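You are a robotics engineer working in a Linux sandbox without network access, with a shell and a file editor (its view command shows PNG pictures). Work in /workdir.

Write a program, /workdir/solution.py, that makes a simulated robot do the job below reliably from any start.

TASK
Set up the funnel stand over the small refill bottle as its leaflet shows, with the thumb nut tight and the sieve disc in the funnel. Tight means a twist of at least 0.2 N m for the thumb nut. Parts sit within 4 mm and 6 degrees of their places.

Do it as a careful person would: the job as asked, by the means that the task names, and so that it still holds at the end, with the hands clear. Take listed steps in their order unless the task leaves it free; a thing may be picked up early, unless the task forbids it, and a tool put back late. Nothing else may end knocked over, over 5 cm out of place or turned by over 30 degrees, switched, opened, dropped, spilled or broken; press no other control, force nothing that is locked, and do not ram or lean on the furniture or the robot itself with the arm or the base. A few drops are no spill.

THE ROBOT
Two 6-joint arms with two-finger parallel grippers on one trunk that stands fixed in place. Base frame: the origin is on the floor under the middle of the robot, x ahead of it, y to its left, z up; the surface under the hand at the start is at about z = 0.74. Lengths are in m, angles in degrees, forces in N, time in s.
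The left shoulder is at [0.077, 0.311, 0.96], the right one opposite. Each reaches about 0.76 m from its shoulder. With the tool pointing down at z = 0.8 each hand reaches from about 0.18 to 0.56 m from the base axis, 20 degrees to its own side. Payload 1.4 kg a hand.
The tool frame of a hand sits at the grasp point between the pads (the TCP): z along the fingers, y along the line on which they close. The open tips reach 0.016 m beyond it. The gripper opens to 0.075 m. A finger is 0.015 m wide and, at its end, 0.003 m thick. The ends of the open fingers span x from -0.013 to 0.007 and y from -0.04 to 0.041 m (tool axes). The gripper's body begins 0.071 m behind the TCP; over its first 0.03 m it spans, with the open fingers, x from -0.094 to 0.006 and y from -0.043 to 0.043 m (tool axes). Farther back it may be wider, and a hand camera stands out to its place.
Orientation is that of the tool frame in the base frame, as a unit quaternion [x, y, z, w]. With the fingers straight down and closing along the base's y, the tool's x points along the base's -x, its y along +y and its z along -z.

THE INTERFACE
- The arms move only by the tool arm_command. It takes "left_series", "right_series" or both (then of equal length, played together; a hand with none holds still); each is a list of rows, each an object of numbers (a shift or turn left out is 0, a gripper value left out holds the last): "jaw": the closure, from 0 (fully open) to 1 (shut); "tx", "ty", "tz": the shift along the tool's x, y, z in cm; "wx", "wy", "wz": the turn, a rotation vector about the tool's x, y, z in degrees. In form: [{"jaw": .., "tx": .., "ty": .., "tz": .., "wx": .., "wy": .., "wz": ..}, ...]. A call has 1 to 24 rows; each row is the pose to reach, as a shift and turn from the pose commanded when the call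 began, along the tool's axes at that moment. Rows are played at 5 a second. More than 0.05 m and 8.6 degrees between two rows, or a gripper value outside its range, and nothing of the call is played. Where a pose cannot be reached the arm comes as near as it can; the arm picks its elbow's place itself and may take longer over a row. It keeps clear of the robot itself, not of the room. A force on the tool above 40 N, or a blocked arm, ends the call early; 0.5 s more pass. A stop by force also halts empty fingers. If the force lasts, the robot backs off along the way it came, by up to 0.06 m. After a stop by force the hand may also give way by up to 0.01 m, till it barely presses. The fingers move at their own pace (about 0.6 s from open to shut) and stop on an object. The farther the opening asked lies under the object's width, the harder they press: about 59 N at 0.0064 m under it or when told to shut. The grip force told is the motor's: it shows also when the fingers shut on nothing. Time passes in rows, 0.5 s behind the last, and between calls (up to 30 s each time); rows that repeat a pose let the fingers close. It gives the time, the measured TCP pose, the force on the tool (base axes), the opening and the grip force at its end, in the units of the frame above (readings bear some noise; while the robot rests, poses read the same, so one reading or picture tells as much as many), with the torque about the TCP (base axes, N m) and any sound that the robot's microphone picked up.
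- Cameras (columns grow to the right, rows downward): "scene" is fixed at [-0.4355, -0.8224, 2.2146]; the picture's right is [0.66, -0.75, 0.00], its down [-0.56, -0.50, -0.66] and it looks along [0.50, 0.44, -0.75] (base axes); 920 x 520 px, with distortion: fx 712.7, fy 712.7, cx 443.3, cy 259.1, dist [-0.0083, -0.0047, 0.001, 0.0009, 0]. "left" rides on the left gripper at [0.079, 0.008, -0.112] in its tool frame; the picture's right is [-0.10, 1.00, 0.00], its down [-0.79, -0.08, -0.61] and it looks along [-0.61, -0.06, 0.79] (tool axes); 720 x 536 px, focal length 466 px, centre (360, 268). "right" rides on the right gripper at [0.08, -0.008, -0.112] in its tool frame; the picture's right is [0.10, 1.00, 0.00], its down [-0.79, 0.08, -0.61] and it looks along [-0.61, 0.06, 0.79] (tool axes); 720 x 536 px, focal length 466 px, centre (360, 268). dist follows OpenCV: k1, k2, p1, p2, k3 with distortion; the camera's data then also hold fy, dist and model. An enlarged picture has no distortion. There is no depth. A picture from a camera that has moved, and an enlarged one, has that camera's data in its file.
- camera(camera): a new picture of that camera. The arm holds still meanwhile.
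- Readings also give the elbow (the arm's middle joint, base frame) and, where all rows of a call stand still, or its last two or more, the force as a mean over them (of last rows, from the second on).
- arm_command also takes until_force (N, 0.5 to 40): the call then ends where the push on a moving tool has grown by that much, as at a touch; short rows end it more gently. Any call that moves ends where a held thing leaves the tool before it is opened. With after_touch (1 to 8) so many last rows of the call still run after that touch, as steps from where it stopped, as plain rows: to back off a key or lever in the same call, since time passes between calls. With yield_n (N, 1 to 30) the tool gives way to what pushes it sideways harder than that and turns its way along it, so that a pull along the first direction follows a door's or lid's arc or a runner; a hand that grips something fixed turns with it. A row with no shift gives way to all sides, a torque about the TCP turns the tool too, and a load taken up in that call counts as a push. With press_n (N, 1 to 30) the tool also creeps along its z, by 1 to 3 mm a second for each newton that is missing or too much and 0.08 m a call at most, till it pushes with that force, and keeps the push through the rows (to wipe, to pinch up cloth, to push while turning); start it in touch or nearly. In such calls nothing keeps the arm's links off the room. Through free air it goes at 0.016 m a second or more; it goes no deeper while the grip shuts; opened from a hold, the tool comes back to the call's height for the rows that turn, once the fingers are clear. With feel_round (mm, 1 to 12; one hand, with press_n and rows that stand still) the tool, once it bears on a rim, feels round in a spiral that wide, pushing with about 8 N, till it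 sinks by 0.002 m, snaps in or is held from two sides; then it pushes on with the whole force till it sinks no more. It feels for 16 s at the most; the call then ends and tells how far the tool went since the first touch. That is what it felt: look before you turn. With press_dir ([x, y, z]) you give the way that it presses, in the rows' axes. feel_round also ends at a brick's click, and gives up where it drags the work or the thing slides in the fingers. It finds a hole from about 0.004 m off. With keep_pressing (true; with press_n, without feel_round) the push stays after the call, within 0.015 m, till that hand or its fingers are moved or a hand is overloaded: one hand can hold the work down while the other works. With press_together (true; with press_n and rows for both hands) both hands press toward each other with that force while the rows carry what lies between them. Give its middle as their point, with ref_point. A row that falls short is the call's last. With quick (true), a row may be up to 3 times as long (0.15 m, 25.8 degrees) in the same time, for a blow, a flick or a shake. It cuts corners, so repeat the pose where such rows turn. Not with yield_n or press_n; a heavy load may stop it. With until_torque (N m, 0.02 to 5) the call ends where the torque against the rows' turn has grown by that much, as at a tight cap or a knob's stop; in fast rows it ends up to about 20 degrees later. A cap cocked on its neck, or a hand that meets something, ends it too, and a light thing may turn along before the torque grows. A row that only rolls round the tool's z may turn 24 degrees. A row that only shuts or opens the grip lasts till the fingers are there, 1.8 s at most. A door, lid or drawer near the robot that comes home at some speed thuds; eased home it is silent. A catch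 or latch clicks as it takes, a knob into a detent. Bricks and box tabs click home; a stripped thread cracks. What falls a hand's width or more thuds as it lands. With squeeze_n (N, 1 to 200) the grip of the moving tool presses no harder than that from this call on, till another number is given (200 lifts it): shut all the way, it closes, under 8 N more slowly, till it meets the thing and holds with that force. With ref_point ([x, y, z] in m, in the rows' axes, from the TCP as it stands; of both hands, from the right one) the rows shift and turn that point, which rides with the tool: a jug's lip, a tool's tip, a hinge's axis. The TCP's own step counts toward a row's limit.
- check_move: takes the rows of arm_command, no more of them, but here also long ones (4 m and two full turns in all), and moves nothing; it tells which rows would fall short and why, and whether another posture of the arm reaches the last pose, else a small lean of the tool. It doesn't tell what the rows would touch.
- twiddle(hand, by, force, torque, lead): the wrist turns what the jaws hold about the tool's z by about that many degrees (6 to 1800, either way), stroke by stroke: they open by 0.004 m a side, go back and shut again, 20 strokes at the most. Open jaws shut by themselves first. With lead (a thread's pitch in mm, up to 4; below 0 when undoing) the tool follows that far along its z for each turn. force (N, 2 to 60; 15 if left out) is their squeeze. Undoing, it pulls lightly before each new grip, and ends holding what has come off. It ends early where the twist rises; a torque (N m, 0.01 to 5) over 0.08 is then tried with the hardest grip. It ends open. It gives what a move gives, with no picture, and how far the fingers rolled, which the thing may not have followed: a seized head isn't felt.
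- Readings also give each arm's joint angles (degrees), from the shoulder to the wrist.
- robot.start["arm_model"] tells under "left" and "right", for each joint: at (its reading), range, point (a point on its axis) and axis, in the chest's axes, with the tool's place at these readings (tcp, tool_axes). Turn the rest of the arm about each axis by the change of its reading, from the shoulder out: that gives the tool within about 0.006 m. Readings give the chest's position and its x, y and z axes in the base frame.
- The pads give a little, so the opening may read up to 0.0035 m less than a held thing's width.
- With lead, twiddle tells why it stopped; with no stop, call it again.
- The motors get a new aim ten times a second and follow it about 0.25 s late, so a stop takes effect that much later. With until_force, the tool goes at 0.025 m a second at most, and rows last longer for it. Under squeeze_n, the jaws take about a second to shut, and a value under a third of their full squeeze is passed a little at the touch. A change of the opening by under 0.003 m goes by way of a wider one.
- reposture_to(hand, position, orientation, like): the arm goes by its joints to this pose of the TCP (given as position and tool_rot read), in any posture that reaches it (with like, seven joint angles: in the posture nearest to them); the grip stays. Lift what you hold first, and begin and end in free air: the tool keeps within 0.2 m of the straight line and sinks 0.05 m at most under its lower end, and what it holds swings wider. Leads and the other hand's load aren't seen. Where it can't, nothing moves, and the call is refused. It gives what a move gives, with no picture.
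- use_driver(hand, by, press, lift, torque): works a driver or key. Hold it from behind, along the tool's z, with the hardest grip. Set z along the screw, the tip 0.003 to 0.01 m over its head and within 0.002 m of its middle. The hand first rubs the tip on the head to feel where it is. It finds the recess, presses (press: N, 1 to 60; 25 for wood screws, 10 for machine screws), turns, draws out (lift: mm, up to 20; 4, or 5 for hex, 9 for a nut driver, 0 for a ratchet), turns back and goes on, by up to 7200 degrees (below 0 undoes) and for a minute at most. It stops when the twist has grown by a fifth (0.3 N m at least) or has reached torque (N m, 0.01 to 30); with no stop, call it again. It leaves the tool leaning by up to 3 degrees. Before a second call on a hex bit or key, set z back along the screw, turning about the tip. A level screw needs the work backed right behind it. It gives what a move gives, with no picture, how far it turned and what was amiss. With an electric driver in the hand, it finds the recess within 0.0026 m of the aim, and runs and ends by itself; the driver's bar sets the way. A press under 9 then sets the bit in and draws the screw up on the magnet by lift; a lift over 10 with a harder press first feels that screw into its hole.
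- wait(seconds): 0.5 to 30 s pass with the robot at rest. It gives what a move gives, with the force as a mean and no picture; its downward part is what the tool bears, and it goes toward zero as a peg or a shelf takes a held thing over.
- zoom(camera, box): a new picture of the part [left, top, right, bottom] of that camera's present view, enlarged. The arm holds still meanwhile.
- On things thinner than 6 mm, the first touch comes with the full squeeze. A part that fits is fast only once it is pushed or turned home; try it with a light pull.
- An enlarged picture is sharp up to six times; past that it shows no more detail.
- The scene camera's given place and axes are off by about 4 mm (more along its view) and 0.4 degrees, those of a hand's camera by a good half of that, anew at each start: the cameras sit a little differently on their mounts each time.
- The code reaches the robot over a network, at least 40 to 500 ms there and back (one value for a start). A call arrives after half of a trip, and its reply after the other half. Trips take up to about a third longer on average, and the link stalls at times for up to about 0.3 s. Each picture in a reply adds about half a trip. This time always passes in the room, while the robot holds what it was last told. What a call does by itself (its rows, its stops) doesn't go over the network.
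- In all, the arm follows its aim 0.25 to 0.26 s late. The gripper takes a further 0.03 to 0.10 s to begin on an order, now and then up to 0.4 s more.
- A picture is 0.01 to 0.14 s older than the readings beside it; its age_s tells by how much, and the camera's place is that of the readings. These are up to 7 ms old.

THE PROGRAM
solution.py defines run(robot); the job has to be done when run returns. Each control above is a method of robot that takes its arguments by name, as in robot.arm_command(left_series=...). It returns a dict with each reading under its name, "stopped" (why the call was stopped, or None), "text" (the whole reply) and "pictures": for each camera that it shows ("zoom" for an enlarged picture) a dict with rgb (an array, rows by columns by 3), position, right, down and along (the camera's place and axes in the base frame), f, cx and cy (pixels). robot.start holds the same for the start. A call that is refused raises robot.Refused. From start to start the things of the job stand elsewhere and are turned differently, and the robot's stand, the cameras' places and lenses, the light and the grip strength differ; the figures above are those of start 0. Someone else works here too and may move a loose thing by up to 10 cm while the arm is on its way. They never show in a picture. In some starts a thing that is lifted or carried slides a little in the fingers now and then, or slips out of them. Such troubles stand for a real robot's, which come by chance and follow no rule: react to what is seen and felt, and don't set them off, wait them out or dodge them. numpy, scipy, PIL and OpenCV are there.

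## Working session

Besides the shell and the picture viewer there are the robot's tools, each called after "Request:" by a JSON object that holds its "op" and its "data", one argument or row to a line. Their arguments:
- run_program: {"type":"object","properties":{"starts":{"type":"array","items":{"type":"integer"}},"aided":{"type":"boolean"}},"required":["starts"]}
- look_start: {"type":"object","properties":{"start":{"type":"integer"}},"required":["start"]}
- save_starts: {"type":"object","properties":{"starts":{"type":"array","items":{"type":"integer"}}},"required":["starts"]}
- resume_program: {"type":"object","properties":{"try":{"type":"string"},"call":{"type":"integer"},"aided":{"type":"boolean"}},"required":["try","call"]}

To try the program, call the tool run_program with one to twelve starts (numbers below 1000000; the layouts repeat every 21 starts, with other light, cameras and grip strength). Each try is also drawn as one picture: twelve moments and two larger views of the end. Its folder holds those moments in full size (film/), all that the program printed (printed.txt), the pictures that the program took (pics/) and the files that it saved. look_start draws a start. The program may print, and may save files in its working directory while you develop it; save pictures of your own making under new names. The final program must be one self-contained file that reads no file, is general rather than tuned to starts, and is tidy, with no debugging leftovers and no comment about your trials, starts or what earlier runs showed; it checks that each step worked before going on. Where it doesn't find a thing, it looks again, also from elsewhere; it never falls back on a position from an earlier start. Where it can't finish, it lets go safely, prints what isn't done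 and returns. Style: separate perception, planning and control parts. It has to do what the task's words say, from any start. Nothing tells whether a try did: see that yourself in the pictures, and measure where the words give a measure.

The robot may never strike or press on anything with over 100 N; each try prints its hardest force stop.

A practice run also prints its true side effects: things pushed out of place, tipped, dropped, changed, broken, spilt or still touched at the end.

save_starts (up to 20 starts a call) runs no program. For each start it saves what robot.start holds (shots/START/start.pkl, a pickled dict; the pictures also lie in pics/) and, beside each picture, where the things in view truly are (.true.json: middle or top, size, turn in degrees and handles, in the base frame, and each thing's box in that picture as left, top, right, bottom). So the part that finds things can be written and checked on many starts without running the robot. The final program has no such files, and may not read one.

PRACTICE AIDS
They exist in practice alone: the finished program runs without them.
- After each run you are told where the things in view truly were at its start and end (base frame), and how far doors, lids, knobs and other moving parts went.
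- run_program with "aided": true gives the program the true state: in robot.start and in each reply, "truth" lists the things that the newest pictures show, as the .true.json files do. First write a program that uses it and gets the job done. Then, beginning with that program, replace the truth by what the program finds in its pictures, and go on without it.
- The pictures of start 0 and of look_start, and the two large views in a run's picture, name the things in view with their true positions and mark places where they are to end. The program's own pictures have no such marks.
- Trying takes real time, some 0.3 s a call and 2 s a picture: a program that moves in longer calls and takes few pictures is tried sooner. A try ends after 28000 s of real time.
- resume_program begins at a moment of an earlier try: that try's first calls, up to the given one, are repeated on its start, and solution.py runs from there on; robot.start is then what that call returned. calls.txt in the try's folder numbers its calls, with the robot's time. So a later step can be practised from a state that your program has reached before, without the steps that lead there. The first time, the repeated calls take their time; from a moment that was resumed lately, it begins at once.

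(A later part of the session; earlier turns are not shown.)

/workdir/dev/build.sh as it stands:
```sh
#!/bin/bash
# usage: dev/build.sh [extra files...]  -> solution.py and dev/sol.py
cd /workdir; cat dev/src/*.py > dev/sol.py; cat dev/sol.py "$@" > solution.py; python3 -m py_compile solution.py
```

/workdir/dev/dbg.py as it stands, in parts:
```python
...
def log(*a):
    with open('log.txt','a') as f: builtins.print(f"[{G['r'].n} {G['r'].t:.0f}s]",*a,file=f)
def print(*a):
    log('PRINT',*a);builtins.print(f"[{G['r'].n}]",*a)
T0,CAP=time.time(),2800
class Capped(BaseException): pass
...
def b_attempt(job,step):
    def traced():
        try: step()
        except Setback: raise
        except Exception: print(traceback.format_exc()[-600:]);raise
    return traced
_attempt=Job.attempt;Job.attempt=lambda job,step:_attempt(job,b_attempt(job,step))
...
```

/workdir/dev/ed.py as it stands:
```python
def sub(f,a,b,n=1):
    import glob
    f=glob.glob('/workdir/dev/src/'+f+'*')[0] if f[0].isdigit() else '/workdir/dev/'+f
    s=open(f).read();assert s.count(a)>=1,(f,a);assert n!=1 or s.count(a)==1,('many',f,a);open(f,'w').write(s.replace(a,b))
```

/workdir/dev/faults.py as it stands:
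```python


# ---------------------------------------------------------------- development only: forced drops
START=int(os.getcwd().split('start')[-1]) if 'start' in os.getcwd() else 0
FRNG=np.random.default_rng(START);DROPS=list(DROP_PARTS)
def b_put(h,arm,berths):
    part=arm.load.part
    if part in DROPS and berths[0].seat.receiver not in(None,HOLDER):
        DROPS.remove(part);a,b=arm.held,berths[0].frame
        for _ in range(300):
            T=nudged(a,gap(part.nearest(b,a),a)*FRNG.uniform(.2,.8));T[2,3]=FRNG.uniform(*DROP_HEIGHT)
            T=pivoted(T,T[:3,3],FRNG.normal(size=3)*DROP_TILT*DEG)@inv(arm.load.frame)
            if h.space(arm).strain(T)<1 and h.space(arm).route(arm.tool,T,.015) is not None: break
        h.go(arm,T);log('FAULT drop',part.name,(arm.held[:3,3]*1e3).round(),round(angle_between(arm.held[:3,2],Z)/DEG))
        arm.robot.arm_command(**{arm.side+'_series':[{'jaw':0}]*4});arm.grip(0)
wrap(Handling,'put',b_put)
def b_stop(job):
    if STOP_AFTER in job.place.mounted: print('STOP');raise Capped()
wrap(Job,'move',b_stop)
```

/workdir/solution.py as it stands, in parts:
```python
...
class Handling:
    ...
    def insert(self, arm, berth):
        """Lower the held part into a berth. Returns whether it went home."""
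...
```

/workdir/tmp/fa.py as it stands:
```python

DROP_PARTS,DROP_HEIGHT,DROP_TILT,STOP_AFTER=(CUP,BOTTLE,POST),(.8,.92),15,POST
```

Request:
{"op": "run_program", "data": {
  "starts": [0,1,2,4,6,9,12,16,19,20],
  "aided": true
}}

```text
start 0: the program ran to its end; ended at 373 s after 128 calls; force stops 0; side effects: none; picture: runs/033_start0/film.png
truly, at the start (base frame, m): drip cup middle [0.567, -0.464, 0.749], turned -38.0 degrees; small refill bottle middle [0.524, -0.285, 0.802], turned 33.0 degrees; square post middle [0.573, 0.097, 0.849], turned -66.0 degrees; ring arm middle [0.319, 0.047, 0.746], turned -179.0 degrees; small orange funnel middle [0.433, 0.21, 0.779], turned -97.0 degrees; sieve disc middle [0.292, -0.236, 0.755], turned -166.0 degrees; thumb nut middle [0.37, 0.231, 0.747], turned -61.0 degrees
truly, at the end (base frame, m): drip cup middle [0.53, -0.23, 0.749], turned -15.0 degrees; small refill bottle middle [0.347, -0.095, 0.802], turned -14.0 degrees; square post middle [0.573, 0.097, 0.849], turned -66.0 degrees; ring arm middle [0.319, 0.047, 0.746], turned -179.0 degrees; small orange funnel middle [0.433, 0.21, 0.779], turned -97.0 degrees; sieve disc middle [0.292, -0.236, 0.755], turned -166.0 degrees; thumb nut middle [0.37, 0.231, 0.747], turned -61.0 degrees
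.find(part, [view], within=0.14) and found.share > 0.7 and found.score < 0.4:
           ~~~~~~~~~^^^^^^^^^^^^^^^^^^^^^^^^^^^
  File "solution.py", line 2269, in new
    if after: after(st,r,*a,**k)
              ~~~~~^^^^^^^^^^^^^
TypeError: a_find() got an unexpected keyword argument 'within'

[93] Setback: a_find() got an unexpected keyword argument 'within'.
[96] pproach
    place.review(view, frame[:3, 3], part)
    ~~~~~~~~~~~~^^^^^^^^^^^^^^^^^^^^^^^^^^
  File "solution.py", line 2268, in new
    st=before(*a,**k) if before else None;r=old(*a,**k)
                                            ~~~^^^^^^^^
  File "solution.py", line 1136, in review
    if not self.find(part, [view], within=0.14) and found.share > 0.7 and found.score < 0.4:
           ~~~~~~~~~^^^^^^^^^^^^^^^^^^^^^^^^^^^
  File "solution.py", line 2269, in new
    if after: after(st,r,*a,**k)
              ~~~~~^^^^^^^^^^^^^
TypeError: a_find() got an unexpected keyword argument 'within'

[96] Setback: a_find() got an unexpected keyword argument 'within'.
[98] pproach
    place.review(view, frame[:3, 3], part)
    ~~~~~~~~~~~~^^^^^^^^^^^^^^^^^^^^^^^^^^
  File "solution.py", line 2268, in new
    st=before(*a,**k) if before else None;r=old(*a,**k)
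                                            ~~~^^^^^^^^
  File "solution.py", line 1136, in review
    if not self.find(part, [view], within=0.14) and found.share > 0.7 and found.score < 0.4:
           ~~~~~~~~~^^^^^^^^^^^^^^^^^^^^^^^^^^^
  File "solution.py", line 2269, in new
    if after: after(st,r,*a,**k)
              ~~~~~^^^^^^^^^^^^^
TypeError: a_find() got an unexpected keyword argument 'within'

[98] Setback: a_find() got an unexpected keyword argument 'within'.
[126] pproach
    place.review(view, frame[:3, 3], part)
    ~~~~~~~~~~~~^^^^^^^^^^^^^^^^^^^^^^^^^^
  File "solution.py", line 2268, in new
    st=before(*a,**k) if before else None;r=old(*a,**k)
                                            ~~~^^^^^^^^
  File "solution.py", line 1136, in review
    if not self.find(part, [view], within=0.14) and found.share > 0.7 and found.score < 0.4:
           ~~~~~~~~~^^^^^^^^^^^^^^^^^^^^^^^^^^^
  File "solution.py", line 2269, in new
    if after: after(st,r,*a,**k)
              ~~~~~^^^^^^^^^^^^^
TypeError: a_find() got an unexpected keyword argument 'within'

[126] Setback: a_find() got an unexpected keyword argument 'within'.
[128] Not in place: drip cup, bottle, post, ring arm, thumb nut, funnel, sieve disc.
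calls 128 time 373 cpu 86

start 1: the program ran to its end; ended at 543 s after 118 calls; force stops 0; side effects: none; picture: runs/033_start1/film.png
truly, at the start (base frame, m): drip cup middle [0.292, 0.0, 0.749], turned 112.0 degrees; small refill bottle middle [0.27, -0.125, 0.802], turned 117.0 degrees; square post middle [0.512, 0.251, 0.849], turned -83.0 degrees; ring arm middle [0.294, 0.173, 0.746], turned -111.0 degrees; small orange funnel middle [0.364, 0.249, 0.779], turned 73.0 degrees; sieve disc middle [0.406, -0.206, 0.755], turned -53.0 degrees; thumb nut middle [0.597, 0.166, 0.747], turned -99.0 degrees; funnel stand base middle [0.47, 0.0, 0.774], turned -90.0 degrees; funnel holder middle [0.506, 0.3, 0.78], turned -83.0 degrees
truly, at the end (base frame, m): drip cup middle [0.397, -0.033, 0.76], turned 124.0 degrees; small refill bottle middle [0.27, -0.125, 0.802], turned 117.0 degrees; square post middle [0.512, 0.251, 0.849], turned -83.0 degrees; ring arm middle [0.294, 0.173, 0.746], turned -111.0 degrees; small orange funnel middle [0.364, 0.249, 0.779], turned 73.0 degrees; sieve disc middle [0.406, -0.206, 0.755], turned -53.0 degrees; thumb nut middle [0.597, 0.166, 0.747], turned -99.0 degrees; funnel holder middle [0.506, 0.3, 0.78], turned -83.0 degrees
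(part, [view], within=0.14) and found.share > 0.7 and found.score < 0.4:
           ~~~~~~~~~^^^^^^^^^^^^^^^^^^^^^^^^^^^
  File "solution.py", line 2269, in new
    if after: after(st,r,*a,**k)
              ~~~~~^^^^^^^^^^^^^
TypeError: a_find() got an unexpected keyword argument 'within'

[97] Setback: a_find() got an unexpected keyword argument 'within'.
[100] pproach
    place.review(view, frame[:3, 3], part)
    ~~~~~~~~~~~~^^^^^^^^^^^^^^^^^^^^^^^^^^
  File "solution.py", line 2268, in new
    st=before(*a,**k) if before else None;r=old(*a,**k)
                                            ~~~^^^^^^^^
  File "solution.py", line 1136, in review
    if not self.find(part, [view], within=0.14) and found.share > 0.7 and found.score < 0.4:
           ~~~~~~~~~^^^^^^^^^^^^^^^^^^^^^^^^^^^
  File "solution.py", line 2269, in new
    if after: after(st,r,*a,**k)
              ~~~~~^^^^^^^^^^^^^
TypeError: a_find() got an unexpected keyword argument 'within'

[100] Setback: a_find() got an unexpected keyword argument 'within'.
[113] pproach
    place.review(view, frame[:3, 3], part)
    ~~~~~~~~~~~~^^^^^^^^^^^^^^^^^^^^^^^^^^
  File "solution.py", line 2268, in new
    st=before(*a,**k) if before else None;r=old(*a,**k)
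                                            ~~~^^^^^^^^
  File "solution.py", line 1136, in review
    if not self.find(part, [view], within=0.14) and found.share > 0.7 and found.score < 0.4:
           ~~~~~~~~~^^^^^^^^^^^^^^^^^^^^^^^^^^^
  File "solution.py", line 2269, in new
    if after: after(st,r,*a,**k)
              ~~~~~^^^^^^^^^^^^^
TypeError: a_find() got an unexpected keyword argument 'within'

[113] Setback: a_find() got an unexpected keyword argument 'within'.
[116] pproach
    place.review(view, frame[:3, 3], part)
    ~~~~~~~~~~~~^^^^^^^^^^^^^^^^^^^^^^^^^^
  File "solution.py", line 2268, in new
    st=before(*a,**k) if before else None;r=old(*a,**k)
                                            ~~~^^^^^^^^
  File "solution.py", line 1136, in review
    if not self.find(part, [view], within=0.14) and found.share > 0.7 and found.score < 0.4:
           ~~~~~~~~~^^^^^^^^^^^^^^^^^^^^^^^^^^^
  File "solution.py", line 2269, in new
    if after: after(st,r,*a,**k)
              ~~~~~^^^^^^^^^^^^^
TypeError: a_find() got an unexpected keyword argument 'within'

[116] Setback: a_find() got an unexpected keyword argument 'within'.
[118] Not in place: drip cup, bottle, post, ring arm, thumb nut, funnel, sieve disc.
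calls 118 time 543 cpu 168

start 2: the program ran to its end; ended at 255 s after 80 calls; force stops 0; side effects: none; picture: runs/033_start2/film.png
truly, at the start (base frame, m): drip cup middle [0.393, -0.144, 0.749], turned -53.0 degrees; small refill bottle middle [0.349, -0.263, 0.802], turned 73.0 degrees; square post middle [0.53, 0.082, 0.849], turned -70.0 degrees; ring arm middle [0.324, 0.032, 0.746], turned 125.0 degrees; small orange funnel middle [0.535, 0.296, 0.779], turned -61.0 degrees; sieve disc middle [0.542, -0.33, 0.755], turned -127.0 degrees; thumb nut middle [0.372, 0.227, 0.747], turned 24.0 degrees; funnel holder middle [0.513, 0.129, 0.78], turned -70.0 degrees; funnel stand base middle [0.52, -0.1, 0.774], turned -90.0 degrees
truly, at the end (base frame, m): drip cup middle [0.393, -0.144, 0.749], turned -53.0 degrees; small refill bottle middle [0.349, -0.263, 0.802], turned 73.0 degrees; square post middle [0.53, 0.082, 0.849], turned -70.0 degrees; ring arm middle [0.324, 0.032, 0.746], turned 125.0 degrees; small orange funnel middle [0.535, 0.296, 0.779], turned -61.0 degrees; sieve disc middle [0.542, -0.33, 0.755], turned -127.0 degrees; thumb nut middle [0.372, 0.227, 0.747], turned 24.0 degrees
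self.find(part, [view], within=0.14) and found.share > 0.7 and found.score < 0.4:
           ~~~~~~~~~^^^^^^^^^^^^^^^^^^^^^^^^^^^
  File "solution.py", line 2269, in new
    if after: after(st,r,*a,**k)
              ~~~~~^^^^^^^^^^^^^
TypeError: a_find() got an unexpected keyword argument 'within'

[72] Setback: a_find() got an unexpected keyword argument 'within'.
[74] pproach
    place.review(view, frame[:3, 3], part)
    ~~~~~~~~~~~~^^^^^^^^^^^^^^^^^^^^^^^^^^
  File "solution.py", line 2268, in new
    st=before(*a,**k) if before else None;r=old(*a,**k)
                                            ~~~^^^^^^^^
  File "solution.py", line 1136, in review
    if not self.find(part, [view], within=0.14) and found.share > 0.7 and found.score < 0.4:
           ~~~~~~~~~^^^^^^^^^^^^^^^^^^^^^^^^^^^
  File "solution.py", line 2269, in new
    if after: after(st,r,*a,**k)
              ~~~~~^^^^^^^^^^^^^
TypeError: a_find() got an unexpected keyword argument 'within'

[74] Setback: a_find() got an unexpected keyword argument 'within'.
[76] pproach
    place.review(view, frame[:3, 3], part)
    ~~~~~~~~~~~~^^^^^^^^^^^^^^^^^^^^^^^^^^
  File "solution.py", line 2268, in new
    st=before(*a,**k) if before else None;r=old(*a,**k)
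                                            ~~~^^^^^^^^
  File "solution.py", line 1136, in review
    if not self.find(part, [view], within=0.14) and found.share > 0.7 and found.score < 0.4:
           ~~~~~~~~~^^^^^^^^^^^^^^^^^^^^^^^^^^^
  File "solution.py", line 2269, in new
    if after: after(st,r,*a,**k)
              ~~~~~^^^^^^^^^^^^^
TypeError: a_find() got an unexpected keyword argument 'within'

[76] Setback: a_find() got an unexpected keyword argument 'within'.
[78] pproach
    place.review(view, frame[:3, 3], part)
    ~~~~~~~~~~~~^^^^^^^^^^^^^^^^^^^^^^^^^^
  File "solution.py", line 2268, in new
    st=before(*a,**k) if before else None;r=old(*a,**k)
                                            ~~~^^^^^^^^
  File "solution.py", line 1136, in review
    if not self.find(part, [view], within=0.14) and found.share > 0.7 and found.score < 0.4:
           ~~~~~~~~~^^^^^^^^^^^^^^^^^^^^^^^^^^^
  File "solution.py", line 2269, in new
    if after: after(st,r,*a,**k)
              ~~~~~^^^^^^^^^^^^^
TypeError: a_find() got an unexpected keyword argument 'within'

[78] Setback: a_find() got an unexpected keyword argument 'within'.
[80] Not in place: drip cup, bottle, post, ring arm, thumb nut, funnel, sieve disc.
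calls 80 time 254 cpu 48

start 4: the program ran to its end; ended at 227 s after 76 calls; force stops 0; side effects: none; picture: runs/033_start4/film.png
truly, at the start (base frame, m): drip cup middle [0.311, -0.178, 0.749], turned 148.0 degrees; small refill bottle middle [0.206, -0.448, 0.802], turned 176.0 degrees; square post middle [0.655, 0.021, 0.849], turned -155.0 degrees; ring arm middle [0.403, 0.004, 0.746], turned -144.0 degrees; small orange funnel middle [0.465, 0.055, 0.779], turned -84.0 degrees; sieve disc middle [0.424, -0.298, 0.755], turned -3.0 degrees; thumb nut middle [0.616, -0.18, 0.747], turned 38.0 degrees
truly, at the end (base frame, m): drip cup middle [0.311, -0.178, 0.749], turned 148.0 degrees; small refill bottle middle [0.206, -0.448, 0.802], turned 176.0 degrees; square post middle [0.655, 0.021, 0.849], turned -155.0 degrees; ring arm middle [0.403, 0.004, 0.746], turned -144.0 degrees; small orange funnel middle [0.465, 0.055, 0.779], turned -84.0 degrees; sieve disc middle [0.424, -0.298, 0.755], turned -3.0 degrees; thumb nut middle [0.616, -0.18, 0.747], turned 38.0 degrees
self.find(part, [view], within=0.14) and found.share > 0.7 and found.score < 0.4:
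           ~~~~~~~~~^^^^^^^^^^^^^^^^^^^^^^^^^^^
  File "solution.py", line 2269, in new
    if after: after(st,r,*a,**k)
              ~~~~~^^^^^^^^^^^^^
TypeError: a_find() got an unexpected keyword argument 'within'

[68] Setback: a_find() got an unexpected keyword argument 'within'.
[70] pproach
    place.review(view, frame[:3, 3], part)
    ~~~~~~~~~~~~^^^^^^^^^^^^^^^^^^^^^^^^^^
  File "solution.py", line 2268, in new
    st=before(*a,**k) if before else None;r=old(*a,**k)
                                            ~~~^^^^^^^^
  File "solution.py", line 1136, in review
    if not self.find(part, [view], within=0.14) and found.share > 0.7 and found.score < 0.4:
           ~~~~~~~~~^^^^^^^^^^^^^^^^^^^^^^^^^^^
  File "solution.py", line 2269, in new
    if after: after(st,r,*a,**k)
              ~~~~~^^^^^^^^^^^^^
TypeError: a_find() got an unexpected keyword argument 'within'

[70] Setback: a_find() got an unexpected keyword argument 'within'.
[72] pproach
    place.review(view, frame[:3, 3], part)
    ~~~~~~~~~~~~^^^^^^^^^^^^^^^^^^^^^^^^^^
  File "solution.py", line 2268, in new
    st=before(*a,**k) if before else None;r=old(*a,**k)
                                            ~~~^^^^^^^^
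  File "solution.py", line 1136, in review
    if not self.find(part, [view], within=0.14) and found.share > 0.7 and found.score < 0.4:
           ~~~~~~~~~^^^^^^^^^^^^^^^^^^^^^^^^^^^
  File "solution.py", line 2269, in new
    if after: after(st,r,*a,**k)
              ~~~~~^^^^^^^^^^^^^
TypeError: a_find() got an unexpected keyword argument 'within'

[72] Setback: a_find() got an unexpected keyword argument 'within'.
[74] pproach
    place.review(view, frame[:3, 3], part)
    ~~~~~~~~~~~~^^^^^^^^^^^^^^^^^^^^^^^^^^
  File "solution.py", line 2268, in new
    st=before(*a,**k) if before else None;r=old(*a,**k)
                                            ~~~^^^^^^^^
  File "solution.py", line 1136, in review
    if not self.find(part, [view], within=0.14) and found.share > 0.7 and found.score < 0.4:
           ~~~~~~~~~^^^^^^^^^^^^^^^^^^^^^^^^^^^
  File "solution.py", line 2269, in new
    if after: after(st,r,*a,**k)
              ~~~~~^^^^^^^^^^^^^
TypeError: a_find() got an unexpected keyword argument 'within'

[74] Setback: a_find() got an unexpected keyword argument 'within'.
[76] Not in place: drip cup, bottle, post, ring arm, thumb nut, funnel, sieve disc.
calls 76 time 227 cpu 53

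start 6: the program ran to its end; ended at 233 s after 76 calls; force stops 0; side effects: none; picture: runs/033_start6/film.png
truly, at the start (base frame, m): drip cup middle [0.477, -0.298, 0.749], turned 65.0 degrees; small refill bottle middle [0.367, -0.161, 0.802], turned 109.0 degrees; square post middle [0.67, 0.131, 0.849], turned -53.0 degrees; ring arm middle [0.487, 0.244, 0.746], turned 105.0 degrees; small orange funnel middle [0.45, 0.288, 0.791], turned 28.0 degrees; sieve disc middle [0.63, -0.248, 0.755], turned -23.0 degrees; thumb nut middle [0.506, 0.101, 0.747], turned 28.0 degrees
truly, at the end (base frame, m): drip cup middle [0.477, -0.298, 0.749], turned 65.0 degrees; small refill bottle middle [0.367, -0.161, 0.802], turned 109.0 degrees; square post middle [0.67, 0.131, 0.849], turned -53.0 degrees; ring arm middle [0.487, 0.244, 0.746], turned 105.0 degrees; small orange funnel middle [0.45, 0.288, 0.791], turned 28.0 degrees; sieve disc middle [0.63, -0.248, 0.755], turned -23.0 degrees
self.find(part, [view], within=0.14) and found.share > 0.7 and found.score < 0.4:
           ~~~~~~~~~^^^^^^^^^^^^^^^^^^^^^^^^^^^
  File "solution.py", line 2269, in new
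    if after: after(st,r,*a,**k)
              ~~~~~^^^^^^^^^^^^^
TypeError: a_find() got an unexpected keyword argument 'within'

[68] Setback: a_find() got an unexpected keyword argument 'within'.
[70] pproach
    place.review(view, frame[:3, 3], part)
    ~~~~~~~~~~~~^^^^^^^^^^^^^^^^^^^^^^^^^^
  File "solution.py", line 2268, in new
    st=before(*a,**k) if before else None;r=old(*a,**k)
                                            ~~~^^^^^^^^
  File "solution.py", line 1136, in review
    if not self.find(part, [view], within=0.14) and found.share > 0.7 and found.score < 0.4:
           ~~~~~~~~~^^^^^^^^^^^^^^^^^^^^^^^^^^^
  File "solution.py", line 2269, in new
    if after: after(st,r,*a,**k)
              ~~~~~^^^^^^^^^^^^^
TypeError: a_find() got an unexpected keyword argument 'within'

[70] Setback: a_find() got an unexpected keyword argument 'within'.
[72] pproach
    place.review(view, frame[:3, 3], part)
    ~~~~~~~~~~~~^^^^^^^^^^^^^^^^^^^^^^^^^^
  File "solution.py", line 2268, in new
    st=before(*a,**k) if before else None;r=old(*a,**k)
                                            ~~~^^^^^^^^
  File "solution.py", line 1136, in review
    if not self.find(part, [view], within=0.14) and found.share > 0.7 and found.score < 0.4:
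           ~~~~~~~~~^^^^^^^^^^^^^^^^^^^^^^^^^^^
  File "solution.py", line 2269, in new
    if after: after(st,r,*a,**k)
              ~~~~~^^^^^^^^^^^^^
TypeError: a_find() got an unexpected keyword argument 'within'

[72] Setback: a_find() got an unexpected keyword argument 'within'.
[74] pproach
    place.review(view, frame[:3, 3], part)
    ~~~~~~~~~~~~^^^^^^^^^^^^^^^^^^^^^^^^^^
  File "solution.py", line 2268, in new
    st=before(*a,**k) if before else None;r=old(*a,**k)
                                            ~~~^^^^^^^^
  File "solution.py", line 1136, in review
    if not self.find(part, [view], within=0.14) and found.share > 0.7 and found.score < 0.4:
           ~~~~~~~~~^^^^^^^^^^^^^^^^^^^^^^^^^^^
  File "solution.py", line 2269, in new
    if after: after(st,r,*a,**k)
              ~~~~~^^^^^^^^^^^^^
TypeError: a_find() got an unexpected keyword argument 'within'

[74] Setback: a_find() got an unexpected keyword argument 'within'.
[76] Not in place: drip cup, bottle, post, ring arm, thumb nut, funnel, sieve disc.
calls 76 time 233 cpu 49

start 9: the program ran to its end; ended at 445 s after 143 calls; force stops 0; side effects: none; picture: runs/033_start9/film.png
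truly, at the start (base frame, m): drip cup middle [0.35, -0.338, 0.749], turned -128.0 degrees; small refill bottle middle [0.509, -0.589, 0.802], turned 44.0 degrees; square post middle [0.484, 0.104, 0.849], turned -110.0 degrees; ring arm middle [0.269, 0.025, 0.746], turned 43.0 degrees; small orange funnel middle [0.525, 0.038, 0.779], turned 87.0 degrees; sieve disc middle [0.508, -0.437, 0.755], turned 2.0 degrees; thumb nut middle [0.332, -0.086, 0.747], turned -23.0 degrees; funnel stand base middle [0.47, -0.15, 0.774], turned -90.0 degrees; funnel holder middle [0.501, 0.151, 0.78], turned -110.0 degrees; funnel stand leaflet middle [0.695, -0.254, 0.873], turned -92.0 degrees
truly, at the end (base frame, m): drip cup middle [0.439, -0.231, 0.77], turned -108.0 degrees; small refill bottle middle [0.509, -0.589, 0.802], turned 44.0 degrees; square post middle [0.484, 0.104, 0.849], turned -110.0 degrees; ring arm middle [0.269, 0.025, 0.746], turned 43.0 degrees; small orange funnel middle [0.525, 0.038, 0.779], turned 87.0 degrees; sieve disc middle [0.508, -0.437, 0.755], turned 2.0 degrees; thumb nut middle [0.332, -0.086, 0.747], turned -23.0 degrees; funnel stand base middle [0.47, -0.15, 0.774], turned -90.0 degrees; funnel holder middle [0.501, 0.151, 0.78], turned -110.0 degrees
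(part, [view], within=0.14) and found.share > 0.7 and found.score < 0.4:
           ~~~~~~~~~^^^^^^^^^^^^^^^^^^^^^^^^^^^
  File "solution.py", line 2269, in new
    if after: after(st,r,*a,**k)
              ~~~~~^^^^^^^^^^^^^
TypeError: a_find() got an unexpected keyword argument 'within'

[134] Setback: a_find() got an unexpected keyword argument 'within'.
[136] pproach
    place.review(view, frame[:3, 3], part)
    ~~~~~~~~~~~~^^^^^^^^^^^^^^^^^^^^^^^^^^
  File "solution.py", line 2268, in new
    st=before(*a,**k) if before else None;r=old(*a,**k)
                                            ~~~^^^^^^^^
  File "solution.py", line 1136, in review
    if not self.find(part, [view], within=0.14) and found.share > 0.7 and found.score < 0.4:
           ~~~~~~~~~^^^^^^^^^^^^^^^^^^^^^^^^^^^
  File "solution.py", line 2269, in new
    if after: after(st,r,*a,**k)
              ~~~~~^^^^^^^^^^^^^
TypeError: a_find() got an unexpected keyword argument 'within'

[136] Setback: a_find() got an unexpected keyword argument 'within'.
[139] pproach
    place.review(view, frame[:3, 3], part)
    ~~~~~~~~~~~~^^^^^^^^^^^^^^^^^^^^^^^^^^
  File "solution.py", line 2268, in new
    st=before(*a,**k) if before else None;r=old(*a,**k)
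                                            ~~~^^^^^^^^
  File "solution.py", line 1136, in review
    if not self.find(part, [view], within=0.14) and found.share > 0.7 and found.score < 0.4:
           ~~~~~~~~~^^^^^^^^^^^^^^^^^^^^^^^^^^^
  File "solution.py", line 2269, in new
    if after: after(st,r,*a,**k)
              ~~~~~^^^^^^^^^^^^^
TypeError: a_find() got an unexpected keyword argument 'within'

[139] Setback: a_find() got an unexpected keyword argument 'within'.
[141] pproach
    place.review(view, frame[:3, 3], part)
    ~~~~~~~~~~~~^^^^^^^^^^^^^^^^^^^^^^^^^^
  File "solution.py", line 2268, in new
    st=before(*a,**k) if before else None;r=old(*a,**k)
                                            ~~~^^^^^^^^
  File "solution.py", line 1136, in review
    if not self.find(part, [view], within=0.14) and found.share > 0.7 and found.score < 0.4:
           ~~~~~~~~~^^^^^^^^^^^^^^^^^^^^^^^^^^^
  File "solution.py", line 2269, in new
    if after: after(st,r,*a,**k)
              ~~~~~^^^^^^^^^^^^^
TypeError: a_find() got an unexpected keyword argument 'within'

[141] Setback: a_find() got an unexpected keyword argument 'within'.
[143] Not in place: drip cup, bottle, post, ring arm, thumb nut, funnel, sieve disc.
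calls 143 time 444 cpu 70

start 12: the program ran to its end; ended at 394 s after 151 calls; force stops 0; side effects: none; picture: runs/033_start12/film.png
truly, at the start (base frame, m): drip cup middle [0.331, -0.043, 0.749], turned -94.0 degrees; small refill bottle middle [0.382, -0.134, 0.802], turned 110.0 degrees; square post middle [0.49, 0.173, 0.849], turned -109.0 degrees; ring arm middle [0.302, 0.132, 0.746], turned 78.0 degrees; small orange funnel middle [0.568, 0.218, 0.779], turned -42.0 degrees; sieve disc middle [0.522, -0.286, 0.755], turned -36.0 degrees; thumb nut middle [0.693, 0.159, 0.747], turned -124.0 degrees; funnel stand base middle [0.52, -0.1, 0.774], turned -90.0 degrees; funnel holder middle [0.506, 0.22, 0.78], turned -109.0 degrees; funnel stand leaflet middle [0.747, -0.155, 0.873], turned -79.0 degrees
truly, at the end (base frame, m): drip cup middle [0.52, -0.134, 0.767], turned -86.0 degrees; small refill bottle middle [0.382, -0.134, 0.802], turned 110.0 degrees; square post middle [0.49, 0.173, 0.849], turned -109.0 degrees; ring arm middle [0.302, 0.132, 0.746], turned 78.0 degrees; small orange funnel middle [0.568, 0.218, 0.779], turned -42.0 degrees; sieve disc middle [0.522, -0.286, 0.755], turned -36.0 degrees; thumb nut middle [0.693, 0.159, 0.747], turned -124.0 degrees; funnel holder middle [0.506, 0.22, 0.78], turned -109.0 degrees
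 self.find(part, [view], within=0.14) and found.share > 0.7 and found.score < 0.4:
           ~~~~~~~~~^^^^^^^^^^^^^^^^^^^^^^^^^^^
  File "solution.py", line 2269, in new
    if after: after(st,r,*a,**k)
              ~~~~~^^^^^^^^^^^^^
TypeError: a_find() got an unexpected keyword argument 'within'

[143] Setback: a_find() got an unexpected keyword argument 'within'.
[145] pproach
    place.review(view, frame[:3, 3], part)
    ~~~~~~~~~~~~^^^^^^^^^^^^^^^^^^^^^^^^^^
  File "solution.py", line 2268, in new
    st=before(*a,**k) if before else None;r=old(*a,**k)
                                            ~~~^^^^^^^^
  File "solution.py", line 1136, in review
    if not self.find(part, [view], within=0.14) and found.share > 0.7 and found.score < 0.4:
           ~~~~~~~~~^^^^^^^^^^^^^^^^^^^^^^^^^^^
  File "solution.py", line 2269, in new
    if after: after(st,r,*a,**k)
              ~~~~~^^^^^^^^^^^^^
TypeError: a_find() got an unexpected keyword argument 'within'

[145] Setback: a_find() got an unexpected keyword argument 'within'.
[147] pproach
    place.review(view, frame[:3, 3], part)
    ~~~~~~~~~~~~^^^^^^^^^^^^^^^^^^^^^^^^^^
  File "solution.py", line 2268, in new
    st=before(*a,**k) if before else None;r=old(*a,**k)
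                                            ~~~^^^^^^^^
  File "solution.py", line 1136, in review
    if not self.find(part, [view], within=0.14) and found.share > 0.7 and found.score < 0.4:
           ~~~~~~~~~^^^^^^^^^^^^^^^^^^^^^^^^^^^
  File "solution.py", line 2269, in new
    if after: after(st,r,*a,**k)
              ~~~~~^^^^^^^^^^^^^
TypeError: a_find() got an unexpected keyword argument 'within'

[147] Setback: a_find() got an unexpected keyword argument 'within'.
[149] pproach
    place.review(view, frame[:3, 3], part)
    ~~~~~~~~~~~~^^^^^^^^^^^^^^^^^^^^^^^^^^
  File "solution.py", line 2268, in new
    st=before(*a,**k) if before else None;r=old(*a,**k)
                                            ~~~^^^^^^^^
  File "solution.py", line 1136, in review
    if not self.find(part, [view], within=0.14) and found.share > 0.7 and found.score < 0.4:
           ~~~~~~~~~^^^^^^^^^^^^^^^^^^^^^^^^^^^
  File "solution.py", line 2269, in new
    if after: after(st,r,*a,**k)
              ~~~~~^^^^^^^^^^^^^
TypeError: a_find() got an unexpected keyword argument 'within'

[149] Setback: a_find() got an unexpected keyword argument 'within'.
[151] Not in place: bottle, post, ring arm, thumb nut, funnel, sieve disc.
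calls 151 time 394 cpu 65

start 16: the program ran to its end; ended at 252 s after 84 calls; force stops 0; side effects: none; picture: runs/033_start16/film.png
truly, at the start (base frame, m): drip cup middle [0.517, -0.199, 0.749], turned 113.0 degrees; small refill bottle middle [0.526, -0.052, 0.802], turned 111.0 degrees; square post middle [0.49, 0.365, 0.849], turned -119.0 degrees; ring arm middle [0.364, 0.289, 0.746], turned 110.0 degrees; small orange funnel middle [0.368, 0.218, 0.779], turned -51.0 degrees; sieve disc middle [0.393, -0.116, 0.755], turned 172.0 degrees; thumb nut middle [0.364, 0.127, 0.747], turned -66.0 degrees; funnel stand base middle [0.52, 0.1, 0.774], turned -90.0 degrees; funnel holder middle [0.514, 0.409, 0.78], turned -119.0 degrees
truly, at the end (base frame, m): drip cup middle [0.517, -0.199, 0.749], turned 113.0 degrees; small refill bottle middle [0.526, -0.052, 0.802], turned 111.0 degrees; square post middle [0.49, 0.365, 0.849], turned -119.0 degrees; ring arm middle [0.364, 0.289, 0.746], turned 110.0 degrees; small orange funnel middle [0.368, 0.218, 0.779], turned -51.0 degrees; sieve disc middle [0.393, -0.116, 0.755], turned 172.0 degrees; thumb nut middle [0.364, 0.127, 0.747], turned -66.0 degrees; funnel holder middle [0.514, 0.409, 0.78], turned -119.0 degrees
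self.find(part, [view], within=0.14) and found.share > 0.7 and found.score < 0.4:
           ~~~~~~~~~^^^^^^^^^^^^^^^^^^^^^^^^^^^
  File "solution.py", line 2269, in new
    if after: after(st,r,*a,**k)
              ~~~~~^^^^^^^^^^^^^
TypeError: a_find() got an unexpected keyword argument 'within'

[74] Setback: a_find() got an unexpected keyword argument 'within'.
[76] pproach
    place.review(view, frame[:3, 3], part)
    ~~~~~~~~~~~~^^^^^^^^^^^^^^^^^^^^^^^^^^
  File "solution.py", line 2268, in new
    st=before(*a,**k) if before else None;r=old(*a,**k)
                                            ~~~^^^^^^^^
  File "solution.py", line 1136, in review
    if not self.find(part, [view], within=0.14) and found.share > 0.7 and found.score < 0.4:
           ~~~~~~~~~^^^^^^^^^^^^^^^^^^^^^^^^^^^
  File "solution.py", line 2269, in new
    if after: after(st,r,*a,**k)
              ~~~~~^^^^^^^^^^^^^
TypeError: a_find() got an unexpected keyword argument 'within'

[76] Setback: a_find() got an unexpected keyword argument 'within'.
[79] pproach
    place.review(view, frame[:3, 3], part)
    ~~~~~~~~~~~~^^^^^^^^^^^^^^^^^^^^^^^^^^
  File "solution.py", line 2268, in new
    st=before(*a,**k) if before else None;r=old(*a,**k)
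                                            ~~~^^^^^^^^
  File "solution.py", line 1136, in review
    if not self.find(part, [view], within=0.14) and found.share > 0.7 and found.score < 0.4:
           ~~~~~~~~~^^^^^^^^^^^^^^^^^^^^^^^^^^^
  File "solution.py", line 2269, in new
    if after: after(st,r,*a,**k)
              ~~~~~^^^^^^^^^^^^^
TypeError: a_find() got an unexpected keyword argument 'within'

[79] Setback: a_find() got an unexpected keyword argument 'within'.
[82] pproach
    place.review(view, frame[:3, 3], part)
    ~~~~~~~~~~~~^^^^^^^^^^^^^^^^^^^^^^^^^^
  File "solution.py", line 2268, in new
    st=before(*a,**k) if before else None;r=old(*a,**k)
                                            ~~~^^^^^^^^
  File "solution.py", line 1136, in review
    if not self.find(part, [view], within=0.14) and found.share > 0.7 and found.score < 0.4:
           ~~~~~~~~~^^^^^^^^^^^^^^^^^^^^^^^^^^^
  File "solution.py", line 2269, in new
    if after: after(st,r,*a,**k)
              ~~~~~^^^^^^^^^^^^^
TypeError: a_find() got an unexpected keyword argument 'within'

[82] Setback: a_find() got an unexpected keyword argument 'within'.
[84] Not in place: drip cup, bottle, post, ring arm, thumb nut, funnel, sieve disc.
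calls 84 time 252 cpu 51

start 19: the program ran to its end; ended at 294 s after 89 calls; force stops 0; side effects: none; picture: runs/033_start19/film.png
truly, at the start (base frame, m): drip cup middle [0.406, 0.113, 0.749], turned -76.0 degrees; small refill bottle middle [0.364, -0.181, 0.802], turned -175.0 degrees; square post middle [0.539, 0.119, 0.849], turned -107.0 degrees; ring arm middle [0.285, 0.169, 0.746], turned 127.0 degrees; small orange funnel middle [0.391, 0.249, 0.779], turned -50.0 degrees; sieve disc middle [0.527, -0.363, 0.755], turned 111.0 degrees; thumb nut middle [0.234, -0.074, 0.747], turned -88.0 degrees; funnel holder middle [0.553, 0.167, 0.78], turned -107.0 degrees; funnel stand base middle [0.47, -0.05, 0.774], turned -90.0 degrees
truly, at the end (base frame, m): drip cup middle [0.406, 0.113, 0.749], turned -76.0 degrees; small refill bottle middle [0.364, -0.181, 0.802], turned -175.0 degrees; ring arm middle [0.285, 0.169, 0.746], turned 127.0 degrees; small orange funnel middle [0.391, 0.249, 0.779], turned -50.0 degrees; sieve disc middle [0.527, -0.363, 0.755], turned 111.0 degrees; thumb nut middle [0.234, -0.074, 0.747], turned -88.0 degrees
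self.find(part, [view], within=0.14) and found.share > 0.7 and found.score < 0.4:
           ~~~~~~~~~^^^^^^^^^^^^^^^^^^^^^^^^^^^
  File "solution.py", line 2269, in new
    if after: after(st,r,*a,**k)
              ~~~~~^^^^^^^^^^^^^
TypeError: a_find() got an unexpected keyword argument 'within'

[78] Setback: a_find() got an unexpected keyword argument 'within'.
[83] pproach
    place.review(view, frame[:3, 3], part)
    ~~~~~~~~~~~~^^^^^^^^^^^^^^^^^^^^^^^^^^
  File "solution.py", line 2268, in new
    st=before(*a,**k) if before else None;r=old(*a,**k)
                                            ~~~^^^^^^^^
  File "solution.py", line 1136, in review
    if not self.find(part, [view], within=0.14) and found.share > 0.7 and found.score < 0.4:
           ~~~~~~~~~^^^^^^^^^^^^^^^^^^^^^^^^^^^
  File "solution.py", line 2269, in new
    if after: after(st,r,*a,**k)
              ~~~~~^^^^^^^^^^^^^
TypeError: a_find() got an unexpected keyword argument 'within'

[83] Setback: a_find() got an unexpected keyword argument 'within'.
[85] pproach
    place.review(view, frame[:3, 3], part)
    ~~~~~~~~~~~~^^^^^^^^^^^^^^^^^^^^^^^^^^
  File "solution.py", line 2268, in new
    st=before(*a,**k) if before else None;r=old(*a,**k)
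                                            ~~~^^^^^^^^
  File "solution.py", line 1136, in review
    if not self.find(part, [view], within=0.14) and found.share > 0.7 and found.score < 0.4:
           ~~~~~~~~~^^^^^^^^^^^^^^^^^^^^^^^^^^^
  File "solution.py", line 2269, in new
    if after: after(st,r,*a,**k)
              ~~~~~^^^^^^^^^^^^^
TypeError: a_find() got an unexpected keyword argument 'within'

[85] Setback: a_find() got an unexpected keyword argument 'within'.
[87] pproach
    place.review(view, frame[:3, 3], part)
    ~~~~~~~~~~~~^^^^^^^^^^^^^^^^^^^^^^^^^^
  File "solution.py", line 2268, in new
    st=before(*a,**k) if before else None;r=old(*a,**k)
                                            ~~~^^^^^^^^
  File "solution.py", line 1136, in review
    if not self.find(part, [view], within=0.14) and found.share > 0.7 and found.score < 0.4:
           ~~~~~~~~~^^^^^^^^^^^^^^^^^^^^^^^^^^^
  File "solution.py", line 2269, in new
    if after: after(st,r,*a,**k)
              ~~~~~^^^^^^^^^^^^^
TypeError: a_find() got an unexpected keyword argument 'within'

[87] Setback: a_find() got an unexpected keyword argument 'within'.
[89] Not in place: drip cup, bottle, post, ring arm, thumb nut, funnel, sieve disc.
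calls 89 time 294 cpu 49

start 20: the program ran to its end; ended at 229 s after 78 calls; force stops 0; side effects: none; picture: runs/033_start20/film.png
truly, at the start (base frame, m): drip cup middle [0.414, -0.21, 0.749], turned -23.0 degrees; small refill bottle middle [0.547, -0.246, 0.802], turned 73.0 degrees; square post middle [0.564, 0.147, 0.849], turned -82.0 degrees; ring arm middle [0.387, 0.224, 0.746], turned 54.0 degrees; small orange funnel middle [0.571, 0.326, 0.779], turned -146.0 degrees; sieve disc middle [0.236, -0.217, 0.755], turned -174.0 degrees; thumb nut middle [0.363, 0.017, 0.747], turned 9.0 degrees; funnel stand base middle [0.47, -0.05, 0.774], turned -90.0 degrees; funnel holder middle [0.556, 0.197, 0.78], turned -82.0 degrees
truly, at the end (base frame, m): drip cup middle [0.414, -0.21, 0.749], turned -23.0 degrees; small refill bottle middle [0.547, -0.246, 0.802], turned 73.0 degrees; square post middle [0.564, 0.147, 0.849], turned -82.0 degrees; ring arm middle [0.387, 0.224, 0.746], turned 54.0 degrees; small orange funnel middle [0.571, 0.326, 0.779], turned -146.0 degrees; sieve disc middle [0.236, -0.217, 0.755], turned -174.0 degrees; thumb nut middle [0.363, 0.017, 0.747], turned 9.0 degrees
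self.find(part, [view], within=0.14) and found.share > 0.7 and found.score < 0.4:
           ~~~~~~~~~^^^^^^^^^^^^^^^^^^^^^^^^^^^
  File "solution.py", line 2269, in new
    if after: after(st,r,*a,**k)
              ~~~~~^^^^^^^^^^^^^
TypeError: a_find() got an unexpected keyword argument 'within'

[69] Setback: a_find() got an unexpected keyword argument 'within'.
[71] pproach
    place.review(view, frame[:3, 3], part)
    ~~~~~~~~~~~~^^^^^^^^^^^^^^^^^^^^^^^^^^
  File "solution.py", line 2268, in new
    st=before(*a,**k) if before else None;r=old(*a,**k)
                                            ~~~^^^^^^^^
  File "solution.py", line 1136, in review
    if not self.find(part, [view], within=0.14) and found.share > 0.7 and found.score < 0.4:
           ~~~~~~~~~^^^^^^^^^^^^^^^^^^^^^^^^^^^
  File "solution.py", line 2269, in new
    if after: after(st,r,*a,**k)
              ~~~~~^^^^^^^^^^^^^
TypeError: a_find() got an unexpected keyword argument 'within'

[71] Setback: a_find() got an unexpected keyword argument 'within'.
[73] pproach
    place.review(view, frame[:3, 3], part)
    ~~~~~~~~~~~~^^^^^^^^^^^^^^^^^^^^^^^^^^
  File "solution.py", line 2268, in new
    st=before(*a,**k) if before else None;r=old(*a,**k)
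                                            ~~~^^^^^^^^
  File "solution.py", line 1136, in review
    if not self.find(part, [view], within=0.14) and found.share > 0.7 and found.score < 0.4:
           ~~~~~~~~~^^^^^^^^^^^^^^^^^^^^^^^^^^^
  File "solution.py", line 2269, in new
    if after: after(st,r,*a,**k)
              ~~~~~^^^^^^^^^^^^^
TypeError: a_find() got an unexpected keyword argument 'within'

[73] Setback: a_find() got an unexpected keyword argument 'within'.
[76] pproach
    place.review(view, frame[:3, 3], part)
    ~~~~~~~~~~~~^^^^^^^^^^^^^^^^^^^^^^^^^^
  File "solution.py", line 2268, in new
    st=before(*a,**k) if before else None;r=old(*a,**k)
                                            ~~~^^^^^^^^
  File "solution.py", line 1136, in review
    if not self.find(part, [view], within=0.14) and found.share > 0.7 and found.score < 0.4:
           ~~~~~~~~~^^^^^^^^^^^^^^^^^^^^^^^^^^^
  File "solution.py", line 2269, in new
    if after: after(st,r,*a,**k)
              ~~~~~^^^^^^^^^^^^^
TypeError: a_find() got an unexpected keyword argument 'within'

[76] Setback: a_find() got an unexpected keyword argument 'within'.
[78] Not in place: drip cup, bottle, post, ring arm, thumb nut, funnel, sieve disc.
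calls 78 time 229 cpu 47
```

```bash
cd /workdir && python3 - <<'E'
import sys;sys.path.insert(0,'dev')
from ed import sub
sub('dbg.py','''        st=before(*a,**k) if before else None;r=old(*a,**k)
        if after: after(st,r,*a,**k)
''','''        st=before(*a) if before else None;r=old(*a,**k)
        try:
            if after: after(st,r,*a)
        except Exception: log('DBGERR',traceback.format_exc()[-300:])
''')
sub('dbg.py','''        except Exception: print(traceback.format_exc()[-600:]);raise
''','''        except Exception as e: log(traceback.format_exc()[-900:]);print('BUG',repr(e)[:100]);raise Capped()
''')
sub('dbg.py','''    log('PRINT',*a);builtins.print(f"[{G['r'].n}]",*a)''','''    log('PRINT',*a);builtins.print(f"[{G['r'].n}]",*[str(x)[:90] for x in a])''')
E
dev/build.sh dev/dbg.py tmp/fa.py dev/faults.py; grep -c . solution.py; for s in 0 1 9 12; do grep "FAULT\|TAKE\|find drip\|MOVED\|PRINT Set" runs/033_start$s/log.txt | grep -v within | sed 's/  */ /g' | cut -c1-150 | head -9; echo; done
```

```text
1979
[51 151s] find drip cup 17 [ 556. -470. 740.] 1 T:[0.567, -0.464, 0.749] y-38.0 t0
[53 190s] TAKE drip cup right 0 lean 23 cost 0.0 -> base
[56 196s] TAKE drip cup right 0 lean 23 cost 0.0 -> base
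[58 198s] TAKE drip cup right 0 lean 23 cost 0.1 -> base
[60 200s] TAKE drip cup right 0 lean 38 cost 0.4 -> base
[62 204s] TAKE drip cup right 0 lean 23 cost 0.5 -> base
[64 208s] TAKE drip cup right 0 lean 15 cost 0.5 -> base
[77 231s] FAULT drop drip cup [ 519. -223. 872.] 17
[79 235s] PRINT Setback: the drip cup is no longer in the fingers.

[50 173s] find drip cup 17 [297. -0. 740.] 0 T:[0.292, 0.0, 0.749] y112.0 t0
[52 214s] TAKE drip cup left 0 lean 22 cost 0.0 -> base
[54 224s] MOVED cup [0.292, 0.0, 0.749] -> [0.346, -0.038, 0.749] tilt 0 yaw 112.0 107.0
[55 224s] TAKE drip cup right 0 lean 22 cost 0.0 -> base
[60 244s] TAKE drip cup right 0 lean 23 cost 0.1 -> base
[62 247s] TAKE drip cup left 0 lean 37 cost 0.4 -> base
[77 282s] FAULT drop drip cup [412. -36. 912.] 20
[79 286s] PRINT Setback: the drip cup is no longer in the fingers.
[85 306s] find drip cup 2 [411. -41. 760.] 180 T:[0.397, -0.033, 0.76] y124.0 t24

[52 152s] find drip cup 17 [ 347. -337. 740.] 0 T:[0.35, -0.338, 0.749] y-128.0 t0
[54 191s] TAKE drip cup right 0 lean 22 cost 0.0 -> base
[67 212s] FAULT drop drip cup [ 436. -228. 835.] 27
[69 216s] PRINT Setback: the drip cup is no longer in the fingers.
[74 229s] find drip cup 2 False False T:[0.439, -0.231, 0.77] y-108.0 t8
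[78 244s] find drip cup 3 False False T:[0.439, -0.231, 0.77] y-108.0 t8
[82 258s] find drip cup 4 False False T:[0.439, -0.231, 0.77] y-108.0 t8
[82 258s] find drip cup 2 False False T:[0.439, -0.231, 0.77] y-108.0 t8
[85 268s] find drip cup 5 False False T:[0.439, -0.231, 0.77] y-108.0 t8

[55 157s] find drip cup 17 [330. -44. 740.] 0 T:[0.331, -0.043, 0.749] y-94.0 t0
[57 196s] TAKE drip cup right 0 lean 23 cost 0.0 -> base
[60 205s] TAKE drip cup right 0 lean 22 cost 0.0 -> base
[62 207s] TAKE drip cup right 0 lean 22 cost 0.1 -> base
[64 209s] TAKE drip cup right 0 lean 38 cost 0.4 -> base
[77 231s] FAULT drop drip cup [396. -77. 914.] 15
[79 235s] PRINT Setback: the drip cup is no longer in the fingers.
[85 251s] find drip cup 2 [384. -67. 739.] 0 T:[0.388, -0.068, 0.749] y-70.0 t0
[89 265s] TAKE drip cup left 0 lean 45 cost 0.6 -> base
```

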